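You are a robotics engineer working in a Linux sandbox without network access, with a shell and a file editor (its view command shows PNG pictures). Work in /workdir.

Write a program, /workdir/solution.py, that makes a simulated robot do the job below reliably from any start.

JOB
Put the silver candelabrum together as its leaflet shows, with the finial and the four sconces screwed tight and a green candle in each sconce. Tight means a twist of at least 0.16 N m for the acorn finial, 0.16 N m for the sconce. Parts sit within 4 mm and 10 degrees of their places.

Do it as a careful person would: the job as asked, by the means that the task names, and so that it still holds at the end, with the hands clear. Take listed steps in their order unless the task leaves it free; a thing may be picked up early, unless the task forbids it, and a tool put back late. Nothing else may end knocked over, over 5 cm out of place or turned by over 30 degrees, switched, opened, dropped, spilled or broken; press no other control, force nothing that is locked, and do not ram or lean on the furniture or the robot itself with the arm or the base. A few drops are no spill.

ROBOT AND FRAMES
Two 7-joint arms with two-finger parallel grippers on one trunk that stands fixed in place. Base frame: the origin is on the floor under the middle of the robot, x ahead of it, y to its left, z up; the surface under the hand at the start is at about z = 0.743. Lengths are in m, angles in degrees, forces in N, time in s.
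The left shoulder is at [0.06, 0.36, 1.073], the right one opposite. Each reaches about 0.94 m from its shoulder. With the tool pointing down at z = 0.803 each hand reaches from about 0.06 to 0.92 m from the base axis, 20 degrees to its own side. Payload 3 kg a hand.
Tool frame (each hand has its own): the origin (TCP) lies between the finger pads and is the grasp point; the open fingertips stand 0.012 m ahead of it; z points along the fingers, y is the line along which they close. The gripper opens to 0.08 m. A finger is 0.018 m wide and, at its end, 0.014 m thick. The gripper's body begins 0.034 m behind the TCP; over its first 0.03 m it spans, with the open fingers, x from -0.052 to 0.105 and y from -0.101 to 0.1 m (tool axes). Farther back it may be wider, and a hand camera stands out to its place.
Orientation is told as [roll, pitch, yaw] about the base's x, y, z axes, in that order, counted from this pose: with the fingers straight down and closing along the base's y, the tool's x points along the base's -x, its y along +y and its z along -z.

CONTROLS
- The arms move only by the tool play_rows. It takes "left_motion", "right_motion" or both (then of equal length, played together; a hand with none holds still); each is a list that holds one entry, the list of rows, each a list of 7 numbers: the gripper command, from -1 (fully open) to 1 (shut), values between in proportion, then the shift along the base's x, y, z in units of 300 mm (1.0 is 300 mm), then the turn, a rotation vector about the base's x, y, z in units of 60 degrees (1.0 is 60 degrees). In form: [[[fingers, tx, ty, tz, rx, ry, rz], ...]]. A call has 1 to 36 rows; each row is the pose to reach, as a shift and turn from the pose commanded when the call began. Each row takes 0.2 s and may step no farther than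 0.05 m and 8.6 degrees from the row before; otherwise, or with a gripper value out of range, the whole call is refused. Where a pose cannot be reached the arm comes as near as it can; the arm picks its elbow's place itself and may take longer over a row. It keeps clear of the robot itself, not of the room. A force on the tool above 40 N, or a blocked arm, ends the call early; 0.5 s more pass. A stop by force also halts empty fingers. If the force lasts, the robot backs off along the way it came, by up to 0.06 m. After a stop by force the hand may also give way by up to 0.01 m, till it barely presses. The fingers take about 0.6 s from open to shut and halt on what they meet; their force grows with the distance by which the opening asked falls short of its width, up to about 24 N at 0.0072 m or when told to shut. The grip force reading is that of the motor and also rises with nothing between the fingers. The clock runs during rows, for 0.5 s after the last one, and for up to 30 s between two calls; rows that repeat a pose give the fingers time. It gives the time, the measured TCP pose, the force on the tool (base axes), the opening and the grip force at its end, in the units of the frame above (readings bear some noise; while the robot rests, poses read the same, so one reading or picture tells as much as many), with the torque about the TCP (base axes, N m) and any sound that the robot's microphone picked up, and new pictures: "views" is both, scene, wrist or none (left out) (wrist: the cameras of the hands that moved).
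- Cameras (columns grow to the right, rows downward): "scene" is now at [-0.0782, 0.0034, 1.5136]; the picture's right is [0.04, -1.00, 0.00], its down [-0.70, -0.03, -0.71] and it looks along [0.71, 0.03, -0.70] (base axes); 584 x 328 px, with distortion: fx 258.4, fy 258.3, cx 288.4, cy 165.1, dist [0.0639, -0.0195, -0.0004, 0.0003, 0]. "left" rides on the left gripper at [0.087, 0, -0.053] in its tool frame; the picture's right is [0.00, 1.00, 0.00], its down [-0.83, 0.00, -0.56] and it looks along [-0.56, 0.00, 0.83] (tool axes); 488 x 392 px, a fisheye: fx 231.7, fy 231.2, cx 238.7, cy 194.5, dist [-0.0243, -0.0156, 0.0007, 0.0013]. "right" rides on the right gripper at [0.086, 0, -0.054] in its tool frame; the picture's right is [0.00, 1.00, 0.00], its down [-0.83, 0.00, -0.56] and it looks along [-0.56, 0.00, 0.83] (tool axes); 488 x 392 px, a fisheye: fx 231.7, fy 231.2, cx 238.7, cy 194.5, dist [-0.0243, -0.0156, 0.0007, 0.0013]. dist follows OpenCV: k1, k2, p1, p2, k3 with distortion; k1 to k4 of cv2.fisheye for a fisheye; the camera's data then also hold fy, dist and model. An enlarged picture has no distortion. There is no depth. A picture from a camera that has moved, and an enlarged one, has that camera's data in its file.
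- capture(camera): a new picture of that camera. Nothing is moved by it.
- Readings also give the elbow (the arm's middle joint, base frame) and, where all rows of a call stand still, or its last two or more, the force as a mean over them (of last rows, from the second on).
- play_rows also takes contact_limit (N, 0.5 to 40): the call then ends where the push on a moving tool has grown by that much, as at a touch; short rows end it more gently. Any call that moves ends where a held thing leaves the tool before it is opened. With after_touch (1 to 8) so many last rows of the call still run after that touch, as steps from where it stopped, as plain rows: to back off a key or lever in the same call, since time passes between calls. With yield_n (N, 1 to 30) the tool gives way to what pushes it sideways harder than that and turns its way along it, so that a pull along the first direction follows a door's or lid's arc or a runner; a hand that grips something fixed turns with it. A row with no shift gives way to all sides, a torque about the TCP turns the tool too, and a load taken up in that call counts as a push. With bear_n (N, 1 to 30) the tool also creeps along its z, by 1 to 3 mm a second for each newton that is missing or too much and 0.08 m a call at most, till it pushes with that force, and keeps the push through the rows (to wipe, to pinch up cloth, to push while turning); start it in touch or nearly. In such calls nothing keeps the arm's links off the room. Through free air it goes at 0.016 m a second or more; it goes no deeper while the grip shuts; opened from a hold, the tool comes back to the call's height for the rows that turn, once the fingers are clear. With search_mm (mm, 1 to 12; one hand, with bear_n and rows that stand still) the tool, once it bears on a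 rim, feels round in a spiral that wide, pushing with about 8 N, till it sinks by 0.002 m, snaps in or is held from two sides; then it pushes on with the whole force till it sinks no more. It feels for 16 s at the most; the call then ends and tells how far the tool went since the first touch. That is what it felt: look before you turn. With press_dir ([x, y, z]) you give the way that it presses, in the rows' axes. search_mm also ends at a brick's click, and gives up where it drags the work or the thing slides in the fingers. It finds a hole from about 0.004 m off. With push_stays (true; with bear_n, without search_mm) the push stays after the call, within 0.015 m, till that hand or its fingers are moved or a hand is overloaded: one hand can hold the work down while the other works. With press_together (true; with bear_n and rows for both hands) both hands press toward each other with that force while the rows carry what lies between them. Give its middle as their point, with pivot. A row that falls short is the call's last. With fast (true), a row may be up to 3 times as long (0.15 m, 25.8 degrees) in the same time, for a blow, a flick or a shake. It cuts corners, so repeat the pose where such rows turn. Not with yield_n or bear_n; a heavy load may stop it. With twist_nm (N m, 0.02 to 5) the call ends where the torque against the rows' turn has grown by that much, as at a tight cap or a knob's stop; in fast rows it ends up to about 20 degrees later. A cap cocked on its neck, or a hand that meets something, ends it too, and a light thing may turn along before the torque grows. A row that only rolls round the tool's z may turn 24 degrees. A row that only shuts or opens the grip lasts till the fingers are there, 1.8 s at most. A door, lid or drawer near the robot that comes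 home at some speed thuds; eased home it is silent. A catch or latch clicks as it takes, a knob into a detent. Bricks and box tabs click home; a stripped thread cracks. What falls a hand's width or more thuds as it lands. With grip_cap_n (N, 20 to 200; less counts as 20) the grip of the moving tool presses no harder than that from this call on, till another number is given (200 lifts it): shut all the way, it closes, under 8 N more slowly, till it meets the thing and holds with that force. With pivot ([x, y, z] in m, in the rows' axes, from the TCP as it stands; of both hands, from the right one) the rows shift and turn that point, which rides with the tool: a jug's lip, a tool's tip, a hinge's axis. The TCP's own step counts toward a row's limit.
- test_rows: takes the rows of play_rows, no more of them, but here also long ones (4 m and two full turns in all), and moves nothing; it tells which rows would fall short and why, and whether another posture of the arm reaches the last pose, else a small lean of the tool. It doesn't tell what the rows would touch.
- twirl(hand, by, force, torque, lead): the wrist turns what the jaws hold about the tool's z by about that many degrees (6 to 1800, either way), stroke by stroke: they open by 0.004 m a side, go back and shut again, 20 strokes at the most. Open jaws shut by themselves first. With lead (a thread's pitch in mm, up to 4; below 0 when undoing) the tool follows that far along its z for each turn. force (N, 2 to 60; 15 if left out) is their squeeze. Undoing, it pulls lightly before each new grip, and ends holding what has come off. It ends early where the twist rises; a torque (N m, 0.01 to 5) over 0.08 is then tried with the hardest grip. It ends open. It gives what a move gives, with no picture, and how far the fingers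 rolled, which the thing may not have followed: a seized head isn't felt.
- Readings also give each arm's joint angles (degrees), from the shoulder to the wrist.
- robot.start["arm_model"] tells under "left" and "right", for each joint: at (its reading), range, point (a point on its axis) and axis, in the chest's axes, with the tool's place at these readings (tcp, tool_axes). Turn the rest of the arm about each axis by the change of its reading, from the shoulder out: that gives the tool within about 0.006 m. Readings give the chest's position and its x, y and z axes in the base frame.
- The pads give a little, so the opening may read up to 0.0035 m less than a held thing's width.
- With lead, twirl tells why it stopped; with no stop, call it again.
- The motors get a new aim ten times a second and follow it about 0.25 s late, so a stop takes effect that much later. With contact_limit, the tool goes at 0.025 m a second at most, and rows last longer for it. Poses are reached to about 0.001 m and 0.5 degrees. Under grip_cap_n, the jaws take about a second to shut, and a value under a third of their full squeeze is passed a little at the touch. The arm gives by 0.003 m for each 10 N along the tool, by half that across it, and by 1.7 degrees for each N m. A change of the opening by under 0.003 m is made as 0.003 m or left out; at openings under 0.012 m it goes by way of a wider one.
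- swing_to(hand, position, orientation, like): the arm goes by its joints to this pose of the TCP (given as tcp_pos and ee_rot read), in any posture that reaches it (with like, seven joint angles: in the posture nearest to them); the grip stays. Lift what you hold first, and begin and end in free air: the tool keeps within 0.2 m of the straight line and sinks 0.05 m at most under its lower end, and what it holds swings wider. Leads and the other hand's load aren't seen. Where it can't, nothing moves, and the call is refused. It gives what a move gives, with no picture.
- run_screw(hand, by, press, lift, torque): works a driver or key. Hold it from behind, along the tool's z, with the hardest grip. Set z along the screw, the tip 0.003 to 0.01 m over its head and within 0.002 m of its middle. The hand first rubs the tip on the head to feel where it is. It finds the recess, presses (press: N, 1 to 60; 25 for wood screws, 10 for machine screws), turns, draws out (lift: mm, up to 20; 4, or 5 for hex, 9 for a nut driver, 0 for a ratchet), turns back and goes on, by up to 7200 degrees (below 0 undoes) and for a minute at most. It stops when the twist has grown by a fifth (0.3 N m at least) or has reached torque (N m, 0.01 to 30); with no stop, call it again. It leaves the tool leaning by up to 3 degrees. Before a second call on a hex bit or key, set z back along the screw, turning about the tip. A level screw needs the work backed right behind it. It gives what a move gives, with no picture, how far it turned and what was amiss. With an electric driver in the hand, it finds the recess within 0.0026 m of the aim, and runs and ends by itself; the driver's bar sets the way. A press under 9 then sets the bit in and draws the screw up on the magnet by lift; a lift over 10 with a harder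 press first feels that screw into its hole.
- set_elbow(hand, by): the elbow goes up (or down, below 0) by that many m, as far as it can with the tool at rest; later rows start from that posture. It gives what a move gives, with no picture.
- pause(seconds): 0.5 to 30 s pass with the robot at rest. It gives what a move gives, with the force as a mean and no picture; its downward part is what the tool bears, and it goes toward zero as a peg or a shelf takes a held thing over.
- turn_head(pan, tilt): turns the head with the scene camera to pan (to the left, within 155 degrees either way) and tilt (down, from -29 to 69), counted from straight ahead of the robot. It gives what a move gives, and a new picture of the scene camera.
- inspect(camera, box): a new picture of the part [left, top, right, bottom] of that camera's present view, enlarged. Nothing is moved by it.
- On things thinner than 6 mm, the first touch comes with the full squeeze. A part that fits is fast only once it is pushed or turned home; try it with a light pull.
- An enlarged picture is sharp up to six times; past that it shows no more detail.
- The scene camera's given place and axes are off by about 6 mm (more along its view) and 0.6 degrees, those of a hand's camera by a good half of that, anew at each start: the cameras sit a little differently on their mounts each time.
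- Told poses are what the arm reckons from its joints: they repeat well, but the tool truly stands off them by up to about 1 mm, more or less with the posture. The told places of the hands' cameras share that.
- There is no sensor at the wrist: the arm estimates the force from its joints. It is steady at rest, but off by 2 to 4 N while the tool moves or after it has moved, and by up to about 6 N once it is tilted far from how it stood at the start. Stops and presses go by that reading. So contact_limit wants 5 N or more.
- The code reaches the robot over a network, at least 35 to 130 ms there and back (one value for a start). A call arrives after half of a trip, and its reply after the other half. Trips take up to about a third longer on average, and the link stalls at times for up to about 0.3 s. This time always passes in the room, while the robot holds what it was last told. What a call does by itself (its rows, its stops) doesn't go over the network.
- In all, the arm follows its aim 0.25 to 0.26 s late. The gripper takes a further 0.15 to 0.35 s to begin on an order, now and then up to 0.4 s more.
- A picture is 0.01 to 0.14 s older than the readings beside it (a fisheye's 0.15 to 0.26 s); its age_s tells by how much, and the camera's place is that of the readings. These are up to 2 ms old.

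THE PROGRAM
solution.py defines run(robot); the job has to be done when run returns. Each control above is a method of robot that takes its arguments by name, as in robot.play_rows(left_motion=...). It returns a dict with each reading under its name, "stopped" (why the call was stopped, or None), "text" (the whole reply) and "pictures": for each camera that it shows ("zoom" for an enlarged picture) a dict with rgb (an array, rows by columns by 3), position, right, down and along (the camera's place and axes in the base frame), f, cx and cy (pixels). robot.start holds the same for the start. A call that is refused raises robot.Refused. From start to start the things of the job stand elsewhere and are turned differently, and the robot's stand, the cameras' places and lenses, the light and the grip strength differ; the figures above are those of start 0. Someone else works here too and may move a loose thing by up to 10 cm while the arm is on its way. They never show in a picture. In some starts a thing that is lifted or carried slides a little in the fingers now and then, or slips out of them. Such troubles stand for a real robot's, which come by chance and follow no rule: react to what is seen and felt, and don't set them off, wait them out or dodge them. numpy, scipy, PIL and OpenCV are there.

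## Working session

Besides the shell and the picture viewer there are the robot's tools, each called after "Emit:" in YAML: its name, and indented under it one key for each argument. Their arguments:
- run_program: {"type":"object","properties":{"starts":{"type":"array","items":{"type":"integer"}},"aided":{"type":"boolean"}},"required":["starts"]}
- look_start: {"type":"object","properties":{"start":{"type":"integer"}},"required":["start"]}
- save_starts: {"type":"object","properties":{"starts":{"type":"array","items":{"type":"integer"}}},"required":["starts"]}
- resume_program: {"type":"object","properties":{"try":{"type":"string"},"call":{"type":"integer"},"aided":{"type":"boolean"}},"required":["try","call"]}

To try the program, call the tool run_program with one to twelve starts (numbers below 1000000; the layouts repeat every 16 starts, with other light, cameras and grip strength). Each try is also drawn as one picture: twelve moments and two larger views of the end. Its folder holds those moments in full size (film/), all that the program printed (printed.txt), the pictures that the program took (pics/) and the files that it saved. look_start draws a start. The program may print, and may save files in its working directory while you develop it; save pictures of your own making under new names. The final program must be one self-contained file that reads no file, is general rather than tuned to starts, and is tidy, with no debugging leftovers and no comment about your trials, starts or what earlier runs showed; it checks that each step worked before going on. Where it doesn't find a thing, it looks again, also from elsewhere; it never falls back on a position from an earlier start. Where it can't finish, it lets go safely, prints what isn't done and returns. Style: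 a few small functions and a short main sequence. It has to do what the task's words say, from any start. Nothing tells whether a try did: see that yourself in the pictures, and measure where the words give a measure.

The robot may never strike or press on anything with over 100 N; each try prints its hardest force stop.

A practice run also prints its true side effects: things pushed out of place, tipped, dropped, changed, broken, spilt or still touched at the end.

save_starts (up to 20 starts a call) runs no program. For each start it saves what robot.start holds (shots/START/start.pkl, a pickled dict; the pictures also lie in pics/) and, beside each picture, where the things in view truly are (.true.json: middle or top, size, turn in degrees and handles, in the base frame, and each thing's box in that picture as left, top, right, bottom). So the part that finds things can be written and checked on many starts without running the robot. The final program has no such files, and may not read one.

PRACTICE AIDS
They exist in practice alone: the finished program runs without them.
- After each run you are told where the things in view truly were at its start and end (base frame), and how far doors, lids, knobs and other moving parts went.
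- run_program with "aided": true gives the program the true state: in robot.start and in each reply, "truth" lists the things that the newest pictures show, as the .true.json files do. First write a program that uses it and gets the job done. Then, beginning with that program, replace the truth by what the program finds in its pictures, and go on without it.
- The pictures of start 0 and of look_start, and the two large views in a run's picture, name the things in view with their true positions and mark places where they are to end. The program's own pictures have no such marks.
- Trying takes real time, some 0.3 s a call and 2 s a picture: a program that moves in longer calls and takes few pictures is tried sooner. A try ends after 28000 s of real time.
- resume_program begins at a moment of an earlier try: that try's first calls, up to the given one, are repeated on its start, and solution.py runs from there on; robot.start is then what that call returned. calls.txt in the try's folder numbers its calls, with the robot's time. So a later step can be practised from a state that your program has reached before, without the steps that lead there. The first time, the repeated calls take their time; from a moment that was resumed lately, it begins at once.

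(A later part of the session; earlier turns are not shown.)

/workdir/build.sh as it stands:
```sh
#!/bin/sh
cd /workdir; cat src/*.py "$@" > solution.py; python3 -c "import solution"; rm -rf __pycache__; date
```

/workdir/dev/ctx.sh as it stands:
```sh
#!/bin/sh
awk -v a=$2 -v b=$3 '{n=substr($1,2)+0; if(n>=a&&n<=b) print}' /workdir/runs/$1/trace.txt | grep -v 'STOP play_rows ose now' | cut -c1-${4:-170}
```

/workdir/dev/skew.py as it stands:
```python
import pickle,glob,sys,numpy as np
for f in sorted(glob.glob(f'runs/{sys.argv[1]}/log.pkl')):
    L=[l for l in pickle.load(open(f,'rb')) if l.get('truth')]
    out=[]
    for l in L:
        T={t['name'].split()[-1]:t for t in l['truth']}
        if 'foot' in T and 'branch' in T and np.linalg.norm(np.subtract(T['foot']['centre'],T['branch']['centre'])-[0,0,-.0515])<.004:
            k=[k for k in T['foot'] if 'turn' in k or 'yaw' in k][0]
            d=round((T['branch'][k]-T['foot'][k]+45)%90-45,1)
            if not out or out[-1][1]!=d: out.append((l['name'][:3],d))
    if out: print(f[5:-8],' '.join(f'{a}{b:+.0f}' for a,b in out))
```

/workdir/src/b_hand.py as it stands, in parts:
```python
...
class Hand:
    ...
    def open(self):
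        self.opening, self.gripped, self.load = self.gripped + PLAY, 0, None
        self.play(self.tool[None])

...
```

Emit:
run_program:
  starts: [61009]
  aided: true

```text
start 61009: the program ran to its end; ended at 1486 s after 791 calls; force stops 0; side effects: none; picture: runs/057_start61009/film.png
truly, at the start (base frame, m): candelabrum foot middle [0.702, 0.118, 0.82], turned -90.0 degrees; baluster stem middle [0.602, 0.221, 0.785], turned -75.0 degrees; four-armed branch middle [0.775, 0.286, 0.772], turned -91.0 degrees; drip pan middle [0.564, 0.035, 0.755], turned -100.0 degrees; green candle middle [0.655, -0.178, 0.805], turned -84.0 degrees; drip pan middle [0.68, -0.009, 0.755], turned -95.0 degrees; green candle middle [0.715, -0.172, 0.805], turned -84.0 degrees; drip pan middle [0.765, -0.005, 0.755], turned -76.0 degrees; green candle middle [0.775, -0.166, 0.805], turned -84.0 degrees; drip pan middle [0.849, 0.082, 0.755], turned -122.0 degrees; green candle middle [0.834, -0.16, 0.805], turned -84.0 degrees; acorn finial middle [0.572, 0.322, 0.769], turned -93.0 degrees; sconce middle [0.6, -0.106, 0.769], turned -77.0 degrees; sconce middle [0.697, -0.086, 0.769], turned -96.0 degrees; sconce middle [0.752, -0.081, 0.769], turned -48.0 degrees; sconce middle [0.867, -0.085, 0.769], turned -76.0 degrees
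truly, at the end (base frame, m): candelabrum foot middle [0.662, -0.453, 0.82], turned -135.0 degrees; baluster stem middle [0.662, -0.453, 0.815], turned -127.0 degrees; four-armed branch middle [0.662, -0.454, 0.872], turned 135.0 degrees; drip pan middle [0.747, -0.453, 0.891], turned -151.0 degrees; green candle middle [0.662, -0.369, 0.954], turned -100.0 degrees; drip pan middle [0.663, -0.538, 0.891], turned 153.0 degrees; green candle middle [0.577, -0.453, 0.954], turned -107.0 degrees; drip pan middle [0.578, -0.453, 0.891], turned -171.0 degrees; green candle middle [0.662, -0.538, 0.954], turned -115.0 degrees; drip pan middle [0.662, -0.369, 0.891], turned 163.0 degrees; green candle middle [0.747, -0.453, 0.954], turned -147.0 degrees; acorn finial middle [0.662, -0.453, 0.899], turned 136.0 degrees; sconce middle [0.747, -0.453, 0.907], turned -94.0 degrees; sconce middle [0.577, -0.454, 0.907], turned -66.0 degrees; sconce middle [0.662, -0.538, 0.907], turned -31.0 degrees; sconce middle [0.662, -0.369, 0.907], turned -112.0 degrees
Setback: the foot is not seen where it is expected
The candelabrum is complete.
```

```bash
cd /workdir && ./build.sh; md5sum solution.py; python3 dev/skew.py '057*'; python3 dev/past.py '057*'; grep "TIGHT\|SEARCH\|MISHAP\|square\|INSERT branch\|INSERT candle" runs/057*/trace.txt | cut -c1-260; awk '{d=$2-p; p=$2; if(d>11) print $0, d}' runs/056_start61009/calls.txt
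```

```text
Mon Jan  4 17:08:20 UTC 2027
77c0e3db1d6d14f7d9812cf931718cbd  solution.py
057_start61009 bra+0 sco-1 sco+0
057_start61009  fi 57  sc 9  sc 13  sc 14  sc 13
[33 68s] MISHAP the foot is not seen where it is expected
[133 286s]   #27 square 0.75 d [ 0.5 -0.3  0. ] 0.3 
[137 297s] INSERT branch [-0.1 -0.3 -0. ] [-1.1, -2.0, -3.3] w 28.8
[269 523s] TIGHT finial 27 [-0.2 -0.1 -0.4] 0.03/24.4 0.02/25.3 0.04/24.4 0.05/25.3 0.01/24.2 -0.02/25.3 0.00/24.2 0.04/25.3 -0.01/24.2 -0.01/24.2 -0.02/24.2 0.03/24.2 -0.03/24.2 -0.04/24.2 -0.03/24.2 0.00/24.2 0.00/24.2 -0.02/24.2 0.00/24.2 -0.03/24.2 0.01/24
[462 877s] TIGHT sconce 18 [ 0.4 -0.7  0.3] 0.08/29.0 0.19/30.1 -0.02/29.0 0.13/30.4 0.10/29.0 -0.16/29.3 -0.01/29.3 -0.02/29.0 -0.02/29.0 0.02/29.0 0.07/29.0 0.08/29.0 -0.02/29.0 0.04/29.0 0.09/29.0 0.21/28.8 0.30/28.8 0.36/29.0
[519 983s] TIGHT sconce 11 [-0.9 -2.3  0.3] 0.01/29.3 -0.02/30.1 0.13/29.0 0.05/30.4 0.09/28.8 0.06/28.8 0.10/28.8 0.13/28.8 0.23/28.8 0.38/28.8 0.47/28.8
[583 1103s] TIGHT sconce 13 [-1.7  4.6 -2.4] -0.07/28.8 0.01/30.1 -0.16/28.8 0.15/30.4 -0.04/28.8 -0.13/28.8 0.00/28.8 -0.06/28.8 0.05/28.8 0.14/28.8 0.27/28.8 0.53/28.8 0.53/28.8
[694 1309s] TIGHT sconce 13 [ 3.   1.9 -0.2] 0.05/30.1 -0.20/28.8 0.01/30.1 -0.07/28.8 -0.07/30.4 -0.08/30.4 -0.02/30.4 0.07/30.4 -0.01/30.4 0.17/30.4 0.35/30.4 0.44/30.4 0.56/30.4
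[719 1352s] INSERT candle [-0.3  0.7 -0.2] [-0.2, -1.3, -1.3] w 19.4
[741 1396s] INSERT candle [-0.2  0.5  0. ] [-1.6, 0.0, -0.2] w 19.6
[762 1436s] INSERT candle [-0.4  0.6 -0.4] [-2.7, -3.0, -0.5] w 19.6
[783 1475s] INSERT candle [-0.6  0.2 -0.1] [0.4, -1.0, -1.2] w 19.6
29 66.5 s play_rows 27.4
```

```bash
cd /workdir && dev/ctx.sh 057_start61009 140 276 600; grep HEARD runs/057*/trace.txt; python3 dev/past.py '04[237]*' | awk '{print $3}' | tr '\n' ' '; grep "TIGHT finial" runs/05[35]*/trace.txt | sed 's/\/[0-9.]* / /g' | awk '{printf "%s ", $1; for(i=NF-9;i<=NF;i++) printf "%s ", $i; print ""}'
```

```text
[141 302s]   #28 branch 0.70 d [ 0.  -0.4 -0. ] 0.1 err [0.8 0.4 0.1] tilt 0
[141 302s] SEATED branch True 0.70
[146 312s]   #29 finial 0.62 d [2.4 1.1 1.5] 0.0 err [3.  1.3 1.7] tilt 0
[146 312s] PICK left finial [0.573 0.322 0.764] y-3 t0
[152 323s] SPOT [0.563 0.17  0.75 ]
[166 352s]   #30 finial 0.65 d [-0.6  0.1  0. ] 0.0 err [0.4 0.8 0.2] tilt 0
[166 352s] PICK right finial [0.562 0.17  0.764] y-2 t0
[176 372s]   #31 hub 0.78 d [-0.3 -0.1  0. ] 0.0 err [0.5 0.3 0.2] tilt 0
[180 380s] INSERT finial [0.1 0.3 0.8] [-0.7, 0.1, -1.6] w 24.9
[269 523s] TIGHT finial 27 [-0.2 -0.1 -0.4] 0.03/24.4 0.02/25.3 0.04/24.4 0.05/25.3 0.01/24.2 -0.02/25.3 0.00/24.2 0.04/25.3 -0.01/24.2 -0.01/24.2 -0.02/24.2 0.03/24.2 -0.03/24.2 -0.04/24.2 -0.03/24.2 0.00/24.2 0.00/24.2 -0.02/24.2 0.00/24.2 -0.03/24.2 0.01/24.2 0.08/24.2 0.14/24.2 0.16/24.2 0.18/24.2 0.26/24.2 0.37/24.2
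[272 528s]   #32 hub 0.04 d [-6.5  6.4  0. ] 0.0 err [-5.9  6.8  0.2] tilt 0
[272 528s] SEATED finial True 0.04
[276 536s]   #33 pan 0.85 d [-0.7 -0.4  0. ] 0.0 err [-0.3  0.6  0.2] tilt 0
[276 536s] PICK right pan [0.564 0.036 0.764] y-1 t0
14 13 17 13 15 13 18 16 16 16 14 13 8 19 83 16 12 13 9 17 18 16 16 22 15 14 15 14 17 15 17 19 runs/053_start314/trace.txt:[242 0.18 0.20 0.21 0.18 0.12 0.05 0.04 -0.04 0.27 0.21/24.9 
runs/053_start373/trace.txt:[229 0.03 -0.05 0.05 0.23 0.08 0.17 -0.04 0.20 0.26 0.48/24.1 
runs/053_start405/trace.txt:[281 0.27 0.23 0.25 0.24 0.12 0.10 0.04 -0.06 0.26 0.29/24.9 
runs/053_start420/trace.txt:[286 -0.02 -0.01 0.04 0.08 0.18 0.18 0.19 0.27 0.28 0.21/25.1 
runs/053_start52004/trace.txt:[455 0.32 0.29 0.20 0.15 0.11 0.06 0.03 -0.03 0.22 0.22/25.1 
runs/053_start52011/trace.txt:[232 -0.01 -0.02 0.01 0.01 0.05 0.16 0.12 0.27 0.32 0.46/24.6 
runs/055_start406/trace.txt:[270 -0.01 -0.03 0.01 -0.02 0.08 0.11 0.11 0.22 0.25 0.39/24.4 
runs/055_start421/trace.txt:[274 0.02 0.11 0.07 0.35 0.19 -0.09 0.13 0.19 0.26 0.47/24.1 
runs/055_start52011/trace.txt:[236 -0.04 0.01 0.04 0.00 0.13 0.12 0.16 0.25 0.37 0.26/25.2 
```

```bash
cd /workdir && cmp solution.py tmp/solution_056.py && cmp solution.py runs/056_start61004/solution.py && echo same
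```

```text
same
```

Emit:
run_program:
  starts: [61016,61017,61018,61019,730001,730002,730003,730004]

```text
start 61016: the program ran to its end; ended at 1818 s after 924 calls; force stops 0; side effects: none; picture: runs/058_start61016/film.png
truly, at the start (base frame, m): candelabrum foot middle [0.8, 0.134, 0.802], turned -123.0 degrees; baluster stem middle [0.697, 0.27, 0.766], turned -108.0 degrees; four-armed branch middle [0.833, 0.343, 0.753], turned -86.0 degrees; drip pan middle [0.643, 0.098, 0.736], turned -95.0 degrees; green candle middle [0.588, -0.127, 0.786], turned -102.0 degrees; drip pan middle [0.72, 0.002, 0.736], turned -89.0 degrees; green candle middle [0.647, -0.139, 0.786], turned -102.0 degrees; drip pan middle [0.797, 0.008, 0.736], turned -94.0 degrees; green candle middle [0.706, -0.152, 0.786], turned -102.0 degrees; drip pan middle [0.862, 0.004, 0.736], turned -95.0 degrees; green candle middle [0.764, -0.165, 0.786], turned -102.0 degrees; acorn finial middle [0.641, 0.293, 0.75], turned -126.0 degrees; sconce middle [0.648, -0.049, 0.75], turned -77.0 degrees; sconce middle [0.71, -0.069, 0.75], turned -82.0 degrees; sconce middle [0.781, -0.063, 0.75], turned -94.0 degrees; sconce middle [0.843, -0.059, 0.75], turned -64.0 degrees
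truly, at the end (base frame, m): candelabrum foot middle [0.632, -0.427, 0.802], turned -159.0 degrees; baluster stem middle [0.631, -0.428, 0.796], turned -165.0 degrees; four-armed branch middle [0.632, -0.427, 0.853], turned -159.0 degrees; drip pan middle [0.71, -0.463, 0.872], turned -144.0 degrees; green candle middle [0.555, -0.393, 0.935], turned -134.0 degrees; drip pan middle [0.598, -0.504, 0.872], turned -127.0 degrees; green candle middle [0.668, -0.35, 0.935], turned -175.0 degrees; drip pan middle [0.555, -0.393, 0.872], turned -143.0 degrees; green candle middle [0.598, -0.505, 0.935], turned -135.0 degrees; drip pan middle [0.667, -0.351, 0.872], turned -156.0 degrees; green candle middle [0.709, -0.463, 0.935], turned -127.0 degrees; acorn finial middle [0.632, -0.427, 0.88], turned -163.0 degrees; sconce middle [0.555, -0.392, 0.888], turned -19.0 degrees; sconce middle [0.667, -0.35, 0.888], turned -11.0 degrees; sconce middle [0.597, -0.505, 0.888], turned -167.0 degrees; sconce middle [0.709, -0.462, 0.888], turned -105.0 degrees
Setback: there is no way to grip the finial
Setback: the pan has slipped
Setback: the sconce has slipped
Setback: the candle has slipped
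The candelabrum is complete.

start 61017: the program ran to its end; ended at 1378 s after 761 calls; force stops 0; side effects: none; picture: runs/058_start61017/film.png
truly, at the start (base frame, m): candelabrum foot middle [0.712, 0.018, 0.818], turned -96.0 degrees; baluster stem middle [0.672, 0.164, 0.782], turned -80.0 degrees; four-armed branch middle [0.817, 0.206, 0.769], turned -101.0 degrees; drip pan middle [0.613, -0.093, 0.752], turned -128.0 degrees; green candle middle [0.546, -0.305, 0.802], turned -78.0 degrees; drip pan middle [0.7, -0.112, 0.752], turned -96.0 degrees; green candle middle [0.605, -0.292, 0.802], turned -78.0 degrees; drip pan middle [0.77, -0.131, 0.752], turned -89.0 degrees; green candle middle [0.663, -0.28, 0.802], turned -78.0 degrees; drip pan middle [0.851, -0.011, 0.752], turned -131.0 degrees; green candle middle [0.722, -0.267, 0.802], turned -78.0 degrees; acorn finial middle [0.605, 0.178, 0.766], turned -132.0 degrees; sconce middle [0.578, -0.168, 0.766], turned -98.0 degrees; sconce middle [0.673, -0.175, 0.766], turned -94.0 degrees; sconce middle [0.777, -0.197, 0.766], turned -87.0 degrees; sconce middle [0.828, -0.21, 0.766], turned -82.0 degrees
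truly, at the end (base frame, m): candelabrum foot middle [0.573, -0.593, 0.818], turned -153.0 degrees; baluster stem middle [0.572, -0.593, 0.812], turned -137.0 degrees; four-armed branch middle [0.573, -0.593, 0.869], turned 117.0 degrees; drip pan middle [0.654, -0.62, 0.888], turned 132.0 degrees; green candle middle [0.599, -0.512, 0.951], turned -103.0 degrees; drip pan middle [0.546, -0.673, 0.888], turned -143.0 degrees; green candle middle [0.493, -0.567, 0.951], turned -110.0 degrees; drip pan middle [0.493, -0.567, 0.888], turned 172.0 degrees; green candle middle [0.547, -0.673, 0.951], turned -119.0 degrees; drip pan middle [0.599, -0.514, 0.888], turned -172.0 degrees; green candle middle [0.654, -0.62, 0.951], turned -111.0 degrees; acorn finial middle [0.573, -0.593, 0.896], turned 139.0 degrees; sconce middle [0.653, -0.62, 0.904], turned 178.0 degrees; sconce middle [0.599, -0.513, 0.904], turned -67.0 degrees; sconce middle [0.546, -0.674, 0.904], turned -149.0 degrees; sconce middle [0.492, -0.567, 0.904], turned -118.0 degrees
The candelabrum is complete.

start 61018: the program ran to its end; ended at 1549 s after 740 calls; force stops 0; side effects: none; picture: runs/058_start61018/film.png
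truly, at the start (base frame, m): candelabrum foot middle [0.727, 0.016, 0.804], turned -78.0 degrees; baluster stem middle [0.642, 0.19, 0.769], turned -80.0 degrees; four-armed branch middle [0.846, 0.21, 0.756], turned -88.0 degrees; drip pan middle [0.556, -0.075, 0.739], turned -84.0 degrees; green candle middle [0.554, -0.288, 0.789], turned -74.0 degrees; drip pan middle [0.68, -0.098, 0.739], turned -98.0 degrees; green candle middle [0.611, -0.271, 0.789], turned -74.0 degrees; drip pan middle [0.775, -0.105, 0.739], turned -95.0 degrees; green candle middle [0.669, -0.254, 0.789], turned -74.0 degrees; drip pan middle [0.861, -0.052, 0.739], turned -97.0 degrees; green candle middle [0.727, -0.237, 0.789], turned -74.0 degrees; acorn finial middle [0.579, 0.237, 0.753], turned -90.0 degrees; sconce middle [0.552, -0.146, 0.753], turned -66.0 degrees; sconce middle [0.63, -0.16, 0.753], turned -97.0 degrees; sconce middle [0.715, -0.167, 0.753], turned -95.0 degrees; sconce middle [0.795, -0.168, 0.753], turned -119.0 degrees
truly, at the end (base frame, m): candelabrum foot middle [0.611, -0.574, 0.804], turned -96.0 degrees; baluster stem middle [0.611, -0.575, 0.799], turned -162.0 degrees; four-armed branch middle [0.612, -0.574, 0.856], turned 173.0 degrees; drip pan middle [0.678, -0.521, 0.875], turned -173.0 degrees; green candle middle [0.554, -0.288, 0.789], turned -74.0 degrees; drip pan middle [0.664, -0.641, 0.867], turned 157.0 degrees; green candle middle [0.611, -0.271, 0.789], turned -74.0 degrees; drip pan middle [0.63, -0.818, 0.739], turned 70.0 degrees; green candle middle [0.669, -0.254, 0.789], turned -74.0 degrees; drip pan middle [0.861, -0.052, 0.739], turned -97.0 degrees; green candle middle [0.727, -0.237, 0.789], turned -74.0 degrees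; acorn finial middle [0.611, -0.574, 0.883], turned -154.0 degrees; sconce middle [0.552, -0.146, 0.753], turned -66.0 degrees; sconce middle [0.63, -0.16, 0.753], turned -97.0 degrees; sconce middle [0.715, -0.167, 0.753], turned -95.0 degrees; sconce middle [0.795, -0.168, 0.753], turned -119.0 degrees
Setback: the finial has slipped
Setback: the pan has slipped
Setback: the pan is not in its seat
Setback: the stud is not seen where it is expected
Setback: the pan has slipped
Setback: the stud is not seen where it is expected
Setback: the stud is not seen where it is expected
Setback: the stud is not seen where it is expected
Setback: the stud is not seen where it is expected
Setback: the stud is not seen where it is expected
Setback: the pan has slipped
Setback: the stud is not seen where it is expected
Setback: the stud is not seen where it is expected
Not fitted: pan, pan, pan, sconce, sconce, sconce, sconce, candle, candle, candle, candle

start 61019: the program ran to its end; ended at 1653 s after 866 calls; force stops 0; side effects: none; picture: runs/058_start61019/film.png
truly, at the start (base frame, m): candelabrum foot middle [0.776, -0.011, 0.819], turned -101.0 degrees; baluster stem middle [0.589, 0.034, 0.783], turned -73.0 degrees; four-armed branch middle [0.837, 0.168, 0.77], turned -99.0 degrees; drip pan middle [0.635, -0.05, 0.753], turned -96.0 degrees; green candle middle [0.64, -0.275, 0.803], turned -95.0 degrees; drip pan middle [0.688, -0.132, 0.753], turned -84.0 degrees; green candle middle [0.7, -0.281, 0.803], turned -95.0 degrees; drip pan middle [0.775, -0.132, 0.753], turned -130.0 degrees; green candle middle [0.76, -0.287, 0.803], turned -95.0 degrees; drip pan middle [0.895, -0.104, 0.753], turned -73.0 degrees; green candle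 middle [0.819, -0.292, 0.803], turned -95.0 degrees; acorn finial middle [0.716, 0.107, 0.767], turned -102.0 degrees; sconce middle [0.547, -0.175, 0.767], turned -93.0 degrees; sconce middle [0.676, -0.194, 0.767], turned -71.0 degrees; sconce middle [0.762, -0.211, 0.767], turned -117.0 degrees; sconce middle [0.858, -0.213, 0.767], turned -113.0 degrees
truly, at the end (base frame, m): candelabrum foot middle [0.593, -0.549, 0.819], turned -152.0 degrees; baluster stem middle [0.593, -0.549, 0.813], turned -136.0 degrees; four-armed branch middle [0.593, -0.549, 0.87], turned -152.0 degrees; drip pan middle [0.675, -0.575, 0.889], turned -121.0 degrees; green candle middle [0.619, -0.468, 0.952], turned -113.0 degrees; drip pan middle [0.569, -0.629, 0.889], turned 161.0 degrees; green candle middle [0.513, -0.523, 0.952], turned -120.0 degrees; drip pan middle [0.513, -0.523, 0.889], turned 123.0 degrees; green candle middle [0.569, -0.63, 0.952], turned -135.0 degrees; drip pan middle [0.619, -0.468, 0.889], turned -72.0 degrees; green candle middle [0.675, -0.575, 0.952], turned -75.0 degrees; acorn finial middle [0.593, -0.549, 0.897], turned 160.0 degrees; sconce middle [0.674, -0.574, 0.905], turned 127.0 degrees; sconce middle [0.568, -0.63, 0.905], turned -48.0 degrees; sconce middle [0.512, -0.524, 0.905], turned -74.0 degrees; sconce middle [0.619, -0.468, 0.905], turned -150.0 degrees
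Setback: the finial has slipped
Setback: the finial has slipped
The candelabrum is complete.

start 730001: the program ran to its end; ended at 1408 s after 723 calls; force stops 0; side effects: none; picture: runs/058_start730001/film.png
truly, at the start (base frame, m): candelabrum foot middle [0.702, 0.118, 0.806], turned -90.0 degrees; baluster stem middle [0.602, 0.221, 0.771], turned -75.0 degrees; four-armed branch middle [0.775, 0.286, 0.758], turned -91.0 degrees; drip pan middle [0.564, 0.035, 0.741], turned -100.0 degrees; green candle middle [0.655, -0.178, 0.791], turned -84.0 degrees; drip pan middle [0.68, -0.009, 0.741], turned -95.0 degrees; green candle middle [0.715, -0.172, 0.791], turned -84.0 degrees; drip pan middle [0.765, -0.005, 0.741], turned -76.0 degrees; green candle middle [0.775, -0.166, 0.791], turned -84.0 degrees; drip pan middle [0.849, 0.082, 0.741], turned -122.0 degrees; green candle middle [0.834, -0.159, 0.791], turned -84.0 degrees; acorn finial middle [0.572, 0.322, 0.755], turned -93.0 degrees; sconce middle [0.6, -0.106, 0.755], turned -77.0 degrees; sconce middle [0.697, -0.086, 0.755], turned -96.0 degrees; sconce middle [0.752, -0.081, 0.755], turned -48.0 degrees; sconce middle [0.867, -0.085, 0.755], turned -76.0 degrees
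truly, at the end (base frame, m): candelabrum foot middle [0.662, -0.471, 0.806], turned -142.0 degrees; baluster stem middle [0.662, -0.472, 0.801], turned -127.0 degrees; four-armed branch middle [0.663, -0.471, 0.858], turned 128.0 degrees; drip pan middle [0.747, -0.481, 0.877], turned -144.0 degrees; green candle middle [0.673, -0.387, 0.94], turned -99.0 degrees; drip pan middle [0.653, -0.554, 0.877], turned 154.0 degrees; green candle middle [0.579, -0.461, 0.94], turned -106.0 degrees; drip pan middle [0.579, -0.46, 0.877], turned -173.0 degrees; green candle middle [0.652, -0.555, 0.94], turned -116.0 degrees; drip pan middle [0.673, -0.388, 0.877], turned 164.0 degrees; green candle middle [0.746, -0.481, 0.94], turned -71.0 degrees; acorn finial middle [0.662, -0.471, 0.885], turned -166.0 degrees; sconce middle [0.747, -0.482, 0.893], turned -117.0 degrees; sconce middle [0.652, -0.555, 0.893], turned -79.0 degrees; sconce middle [0.578, -0.461, 0.893], turned -4.0 degrees; sconce middle [0.673, -0.387, 0.893], turned -128.0 degrees
Setback: the fingers missed the finial
The candelabrum is complete.

start 730002: the program ran to its end; ended at 1600 s after 834 calls; force stops 0; side effects: none; picture: runs/058_start730002/film.png
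truly, at the start (base frame, m): candelabrum foot middle [0.759, 0.094, 0.82], turned -75.0 degrees; baluster stem middle [0.636, 0.208, 0.784], turned -94.0 degrees; four-armed branch middle [0.812, 0.285, 0.772], turned -102.0 degrees; drip pan middle [0.654, -0.039, 0.754], turned -88.0 degrees; green candle middle [0.625, -0.182, 0.804], turned -94.0 degrees; drip pan middle [0.611, 0.092, 0.754], turned -123.0 degrees; green candle middle [0.685, -0.186, 0.804], turned -94.0 degrees; drip pan middle [0.729, -0.043, 0.754], turned -91.0 degrees; green candle middle [0.745, -0.19, 0.804], turned -94.0 degrees; drip pan middle [0.831, -0.029, 0.754], turned -120.0 degrees; green candle middle [0.804, -0.194, 0.804], turned -94.0 degrees; acorn finial middle [0.589, 0.296, 0.768], turned -114.0 degrees; sconce middle [0.605, -0.099, 0.768], turned -108.0 degrees; sconce middle [0.651, 0.021, 0.768], turned -111.0 degrees; sconce middle [0.733, -0.112, 0.768], turned -108.0 degrees; sconce middle [0.923, -0.138, 0.768], turned -120.0 degrees
truly, at the end (base frame, m): candelabrum foot middle [0.664, -0.463, 0.82], turned -103.0 degrees; baluster stem middle [0.663, -0.463, 0.814], turned -170.0 degrees; four-armed branch middle [0.665, -0.463, 0.871], turned 167.0 degrees; drip pan middle [0.593, -0.507, 0.89], turned 162.0 degrees; green candle middle [0.737, -0.418, 0.953], turned -151.0 degrees; drip pan middle [0.737, -0.419, 0.89], turned -107.0 degrees; green candle middle [0.592, -0.507, 0.953], turned -120.0 degrees; drip pan middle [0.71, -0.534, 0.89], turned -62.0 degrees; green candle middle [0.71, -0.535, 0.953], turned -167.0 degrees; drip pan middle [0.62, -0.392, 0.89], turned 174.0 degrees; green candle middle [0.62, -0.391, 0.953], turned -115.0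 degrees; acorn finial middle [0.664, -0.463, 0.898], turned 105.0 degrees; sconce middle [0.709, -0.535, 0.906], turned -105.0 degrees; sconce middle [0.737, -0.418, 0.906], turned -159.0 degrees; sconce middle [0.592, -0.508, 0.906], turned -69.0 degrees; sconce middle [0.62, -0.391, 0.906], turned -119.0 degrees
Setback: the finial is not seen where it is expected
Setback: the pan has slipped
The candelabrum is complete.

start 730003: the program ran to its end; ended at 1415 s after 716 calls; force stops 0; side effects: none; picture: runs/058_start730003/film.png
truly, at the start (base frame, m): candelabrum foot middle [0.764, 0.022, 0.804], turned -86.0 degrees; baluster stem middle [0.662, 0.17, 0.769], turned -93.0 degrees; four-armed branch middle [0.846, 0.205, 0.756], turned -85.0 degrees; drip pan middle [0.633, -0.084, 0.739], turned -96.0 degrees; green candle middle [0.638, -0.24, 0.789], turned -97.0 degrees; drip pan middle [0.705, -0.1, 0.739], turned -94.0 degrees; green candle middle [0.698, -0.247, 0.789], turned -97.0 degrees; drip pan middle [0.784, -0.097, 0.739], turned -122.0 degrees; green candle middle [0.757, -0.255, 0.789], turned -97.0 degrees; drip pan middle [0.877, -0.082, 0.739], turned -106.0 degrees; green candle middle [0.817, -0.263, 0.789], turned -97.0 degrees; acorn finial middle [0.678, 0.274, 0.753], turned -108.0 degrees; sconce middle [0.558, -0.115, 0.753], turned -73.0 degrees; sconce middle [0.66, -0.159, 0.753], turned -68.0 degrees; sconce middle [0.772, -0.178, 0.753], turned -89.0 degrees; sconce middle [0.874, -0.183, 0.753], turned -94.0 degrees
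truly, at the end (base frame, m): candelabrum foot middle [0.607, -0.527, 0.804], turned -112.0 degrees; baluster stem middle [0.607, -0.528, 0.799], turned -167.0 degrees; four-armed branch middle [0.607, -0.527, 0.856], turned 159.0 degrees; drip pan middle [0.53, -0.561, 0.875], turned 168.0 degrees; green candle middle [0.573, -0.45, 0.937], turned -118.0 degrees; drip pan middle [0.642, -0.604, 0.875], turned -133.0 degrees; green candle middle [0.53, -0.561, 0.937], turned -125.0 degrees; drip pan middle [0.684, -0.493, 0.874], turned -84.0 degrees; green candle middle [0.642, -0.605, 0.937], turned -125.0 degrees; drip pan middle [0.573, -0.45, 0.874], turned -172.0 degrees; green candle middle [0.685, -0.493, 0.937], turned -134.0 degrees; acorn finial middle [0.607, -0.527, 0.883], turned 173.0 degrees; sconce middle [0.685, -0.493, 0.89], turned -117.0 degrees; sconce middle [0.642, -0.605, 0.89], turned -38.0 degrees; sconce middle [0.529, -0.562, 0.89], turned -46.0 degrees; sconce middle [0.573, -0.45, 0.89], turned -134.0 degrees
The candelabrum is complete.

start 730004: the program ran to its end; ended at 1436 s after 722 calls; force stops 0; side effects: none; picture: runs/058_start730004/film.png
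truly, at the start (base frame, m): candelabrum foot middle [0.729, -0.003, 0.814], turned -107.0 degrees; baluster stem middle [0.653, 0.151, 0.778], turned -119.0 degrees; four-armed branch middle [0.829, 0.211, 0.766], turned -117.0 degrees; drip pan middle [0.598, 0.013, 0.748], turned -109.0 degrees; green candle middle [0.574, -0.258, 0.798], turned -103.0 degrees; drip pan middle [0.709, -0.119, 0.748], turned -91.0 degrees; green candle middle [0.633, -0.271, 0.798], turned -103.0 degrees; drip pan middle [0.784, -0.129, 0.748], turned -96.0 degrees; green candle middle [0.691, -0.284, 0.798], turned -103.0 degrees; drip pan middle [0.872, -0.02, 0.748], turned -123.0 degrees; green candle middle [0.75, -0.298, 0.798], turned -103.0 degrees; acorn finial middle [0.665, 0.234, 0.762], turned -77.0 degrees; sconce middle [0.594, -0.181, 0.762], turned -80.0 degrees; sconce middle [0.672, -0.176, 0.762], turned -109.0 degrees; sconce middle [0.797, -0.2, 0.762], turned -78.0 degrees; sconce middle [0.856, -0.209, 0.762], turned -77.0 degrees
truly, at the end (base frame, m): candelabrum foot middle [0.614, -0.545, 0.814], turned -142.0 degrees; baluster stem middle [0.615, -0.545, 0.808], turned 176.0 degrees; four-armed branch middle [0.615, -0.545, 0.865], turned 127.0 degrees; drip pan middle [0.699, -0.556, 0.884], turned -157.0 degrees; green candle middle [0.627, -0.461, 0.947], turned -125.0 degrees; drip pan middle [0.603, -0.628, 0.884], turned -134.0 degrees; green candle middle [0.531, -0.533, 0.947], turned -125.0 degrees; drip pan middle [0.531, -0.532, 0.884], turned 163.0 degrees; green candle middle [0.603, -0.628, 0.947], turned -133.0 degrees; drip pan middle [0.626, -0.462, 0.884], turned 146.0 degrees; green candle middle [0.699, -0.556, 0.947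], turned -155.0 degrees; acorn finial middle [0.614, -0.545, 0.892], turned -138.0 degrees; sconce middle [0.603, -0.629, 0.9], turned -58.0 degrees; sconce middle [0.531, -0.533, 0.9], turned -66.0 degrees; sconce middle [0.699, -0.556, 0.9], turned -116.0 degrees; sconce middle [0.626, -0.461, 0.9], turned -92.0 degrees
Setback: the fingers missed the finial
Setback: the pan has slipped
The candelabrum is complete.
```

```bash
cd /workdir && ls runs/058_start61018/pics/*_zoom.png | wc -l; grep -n "pause\|inspect" runs/058_start61018/calls.txt | awk '{split($1,a,":"); printf "%s%s ", a[2], substr($4,1,1)}' | cut -c1-900; cat > dev/sheet.py <<'E'
import sys,glob
from PIL import Image,ImageDraw
run,a,b=sys.argv[1],int(sys.argv[2]),int(sys.argv[3]); S=int(sys.argv[4]) if len(sys.argv)>4 else 200
F=sorted(glob.glob(f'runs/{run}/pics/*_zoom.png'),key=lambda f:int(f.split('/')[-1].split('_')[0]))
calls=[l.split()[0] for l in open(f'runs/{run}/calls.txt') if 'inspect' in l][-len(F):]
n=1600//S; sel=list(range(a-1,min(b,len(F))))
c=Image.new('RGB',(min(n,len(sel))*S,-(-len(sel)//n)*S)); d=ImageDraw.Draw(c)
for i,k in enumerate(sel):
    c.paste(Image.open(F[k]).convert('RGB').resize((S,S)),(S*(i%n),S*(i//n))); d.text((S*(i%n)+3,S*(i//n)+3),f'#{k+1} c{calls[k]}',fill='yellow')
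c.save('tmp/v.png')
E
python3 dev/sheet.py 058_start61018 33 64
```

```text
130
1p 2p 5i 7i 9i 11i 13i 15i 17i 19i 21i 23i 25i 27i 30i 48i 53i 70i 80i 95i 102i 120i 130i 133i 141i 146i 154p 156p 161i 163i 165i 167i 169i 174i 177i 200i 221i 232i 298i 302i 312i 321i 325i 333p 335p 339i 341i 343i 345i 348i 350i 354i 359i 371i 380i 382i 383p 384p 387i 389i 392i 396i 398i 400i 404i 414i 416i 417p 425p 429i 431i 433i 435i 437i 439i 443i 451p 453p 457i 459i 461i 463i 465i 467i 471i 480i 482i 483p 491p 495i 497i 499i 501i 503i 505i 509i 518i 520i 521p 529p 533i 535i 537i 539i 542i 544i 548i 557i 559i 560p 568p 572i 574i 576i 578i 580i 582i 586i 595i 597i 598p 606p 610i 612i 614i 616i 618i 620i 624i 633i 635i 636p 638p 640p 644i 646i 648i 650i 652i 654i 658i 677i 686i 688i 689p 697p 701i 703i 706i 710i 712i 714i 718i 727i 729i 730p 738p 
```

View /workdir/tmp/v.png

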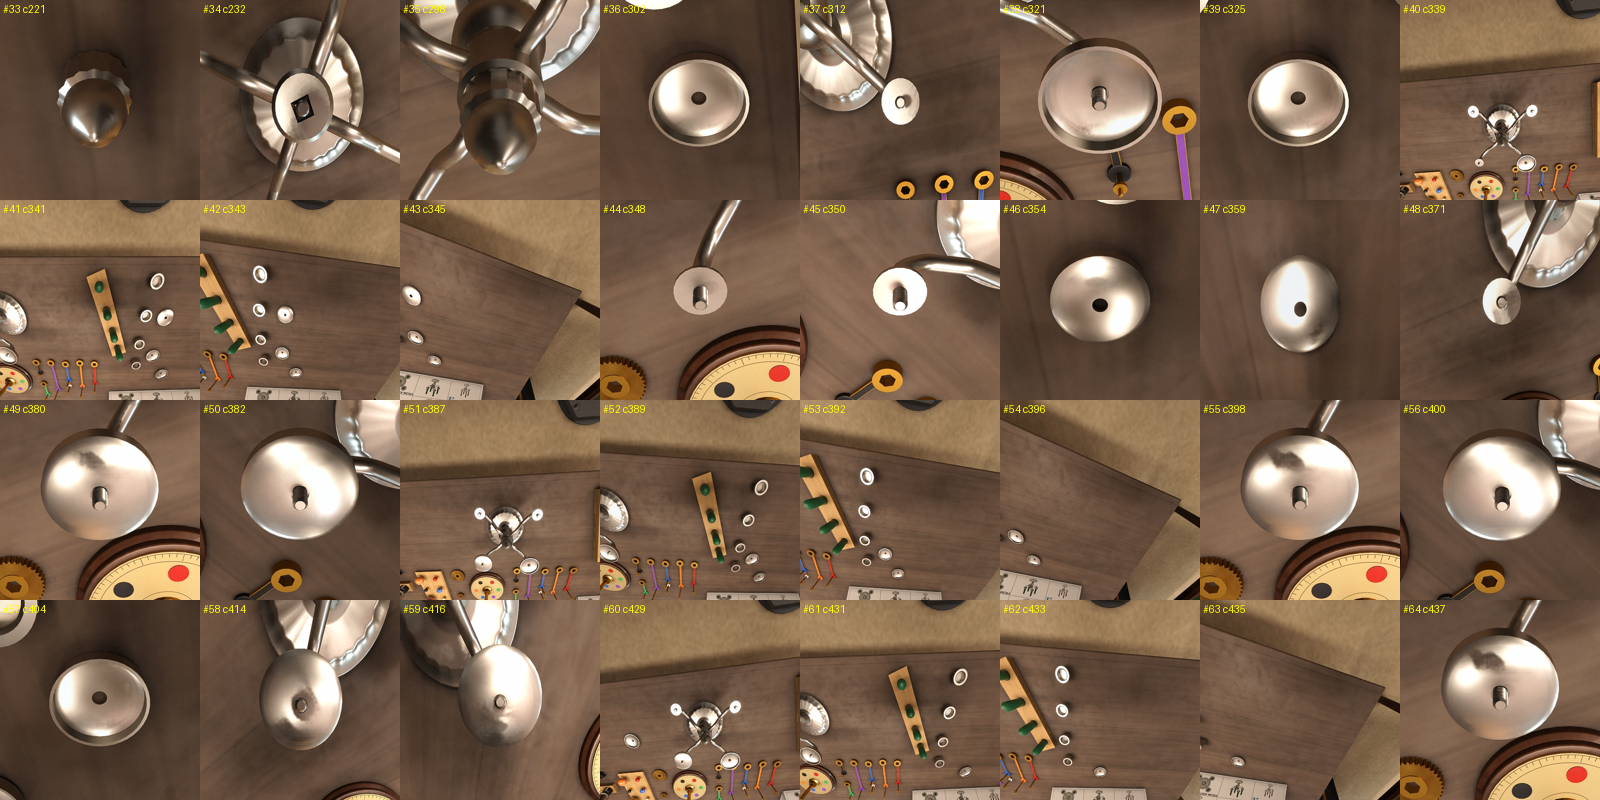

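```bash
cd /workdir && cp -r src tmp/src_056; ls -t dev | head -40 | tr '\n' ' '; sed -n '/def overview/,/def approach/p' src/d_job.py; for f in $(ls -t dev/*drop* dev/*topple* 2>/dev/null | head -1); do echo "== $f"; cat $f; done
```

```text
sheet.py skew.py retries.py seqs.py e21.py e20.py undo2.py past.py undo.py wide.py edge2.py first.py veto.py ly4.py fin2.py fin.py ly3.py ly2.py ly.py t16.py seat.py hooks.py fake.py wax.py vis.py tr.py t9.py t8.py t7.py t6.py t5.py t4.py t3.py t2.py t15.py t14.py t13.py t12.py t11.py t10.py     def overview(self):
        """Pictures of the whole table, each time from somewhat different places."""
        hand, shift, pictures = self.main, self.table.dice.uniform(-1, 1) * bool(self.tries), []
        self.give_way(hand)
        for x, y, yaw, tilt in STATIONS:
            place = [x - 0.02 * shift, y - 0.04 * abs(shift), 1.1]
            self.travel(hand, self.table.axes @ tool_pose(place, yaw + 8 * shift, tilt))
            if hand.opening < 80:
                hand.opening = 80
                hand.play(hand.tool[None])
            pictures.append(hand.look(carry(hand.tool, np.array([[-0.03, 0, 0.36]]))[0], 230))
        return pictures

    def survey(self):
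        """Finds all the parts that are not yet fitted, and follows the foot if it has been moved."""
        table, pictures = self.table, self.overview()
        table.former, table.parts = table.parts, []
        if not self.main.calibrated:
            hits = [hit for picture in pictures[1:3] for hit in table.search([picture], 'pan', 3)]
            pans = [frame for frame, score in hits if score > 0.4]
            require(pans, 'no pan is seen')
            table.level = self.calibrate(min(pans, key=self.main.stretch))
            for picture in pictures:
                picture.camera = picture.told @ self.main.fix
        table.chart(pictures)
        if self.foot:
            self.find_work(pictures)
        table.find_parts(pictures)

    def find_work(self, pictures):
        """Finds the foot again, and from the parts on it how it is turned."""
        before, yaws = self.foot.frame, np.arange(-45, 45)
        (frame, score), = self.table.search(pictures, 'foot', 1, near=before)
        frames = pose((frame if score > 0.3 else before)[:3, 3], turn_of(before) + np.outer(yaws, UP))
        scores = -abs(yaws) / 1000
        self.table.parts = [part for part in self.table.former if part.fitted]
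        for part in self.table.parts:
            scores += rate(edges_in(pictures, part.kind, 2), part.kind, frames @ inv(before) @ part.frame)
        self.follow(frames[scores.argmax()])

    def follow(self, frame):
        """Notes that the foot, and all that is on it, now stands at a frame."""
        change = frame @ inv(self.foot.frame)
        for part in self.table.parts:
            if part.fitted:
                part.frame = change @ part.frame

    def approach(self, part, hands, final):
```

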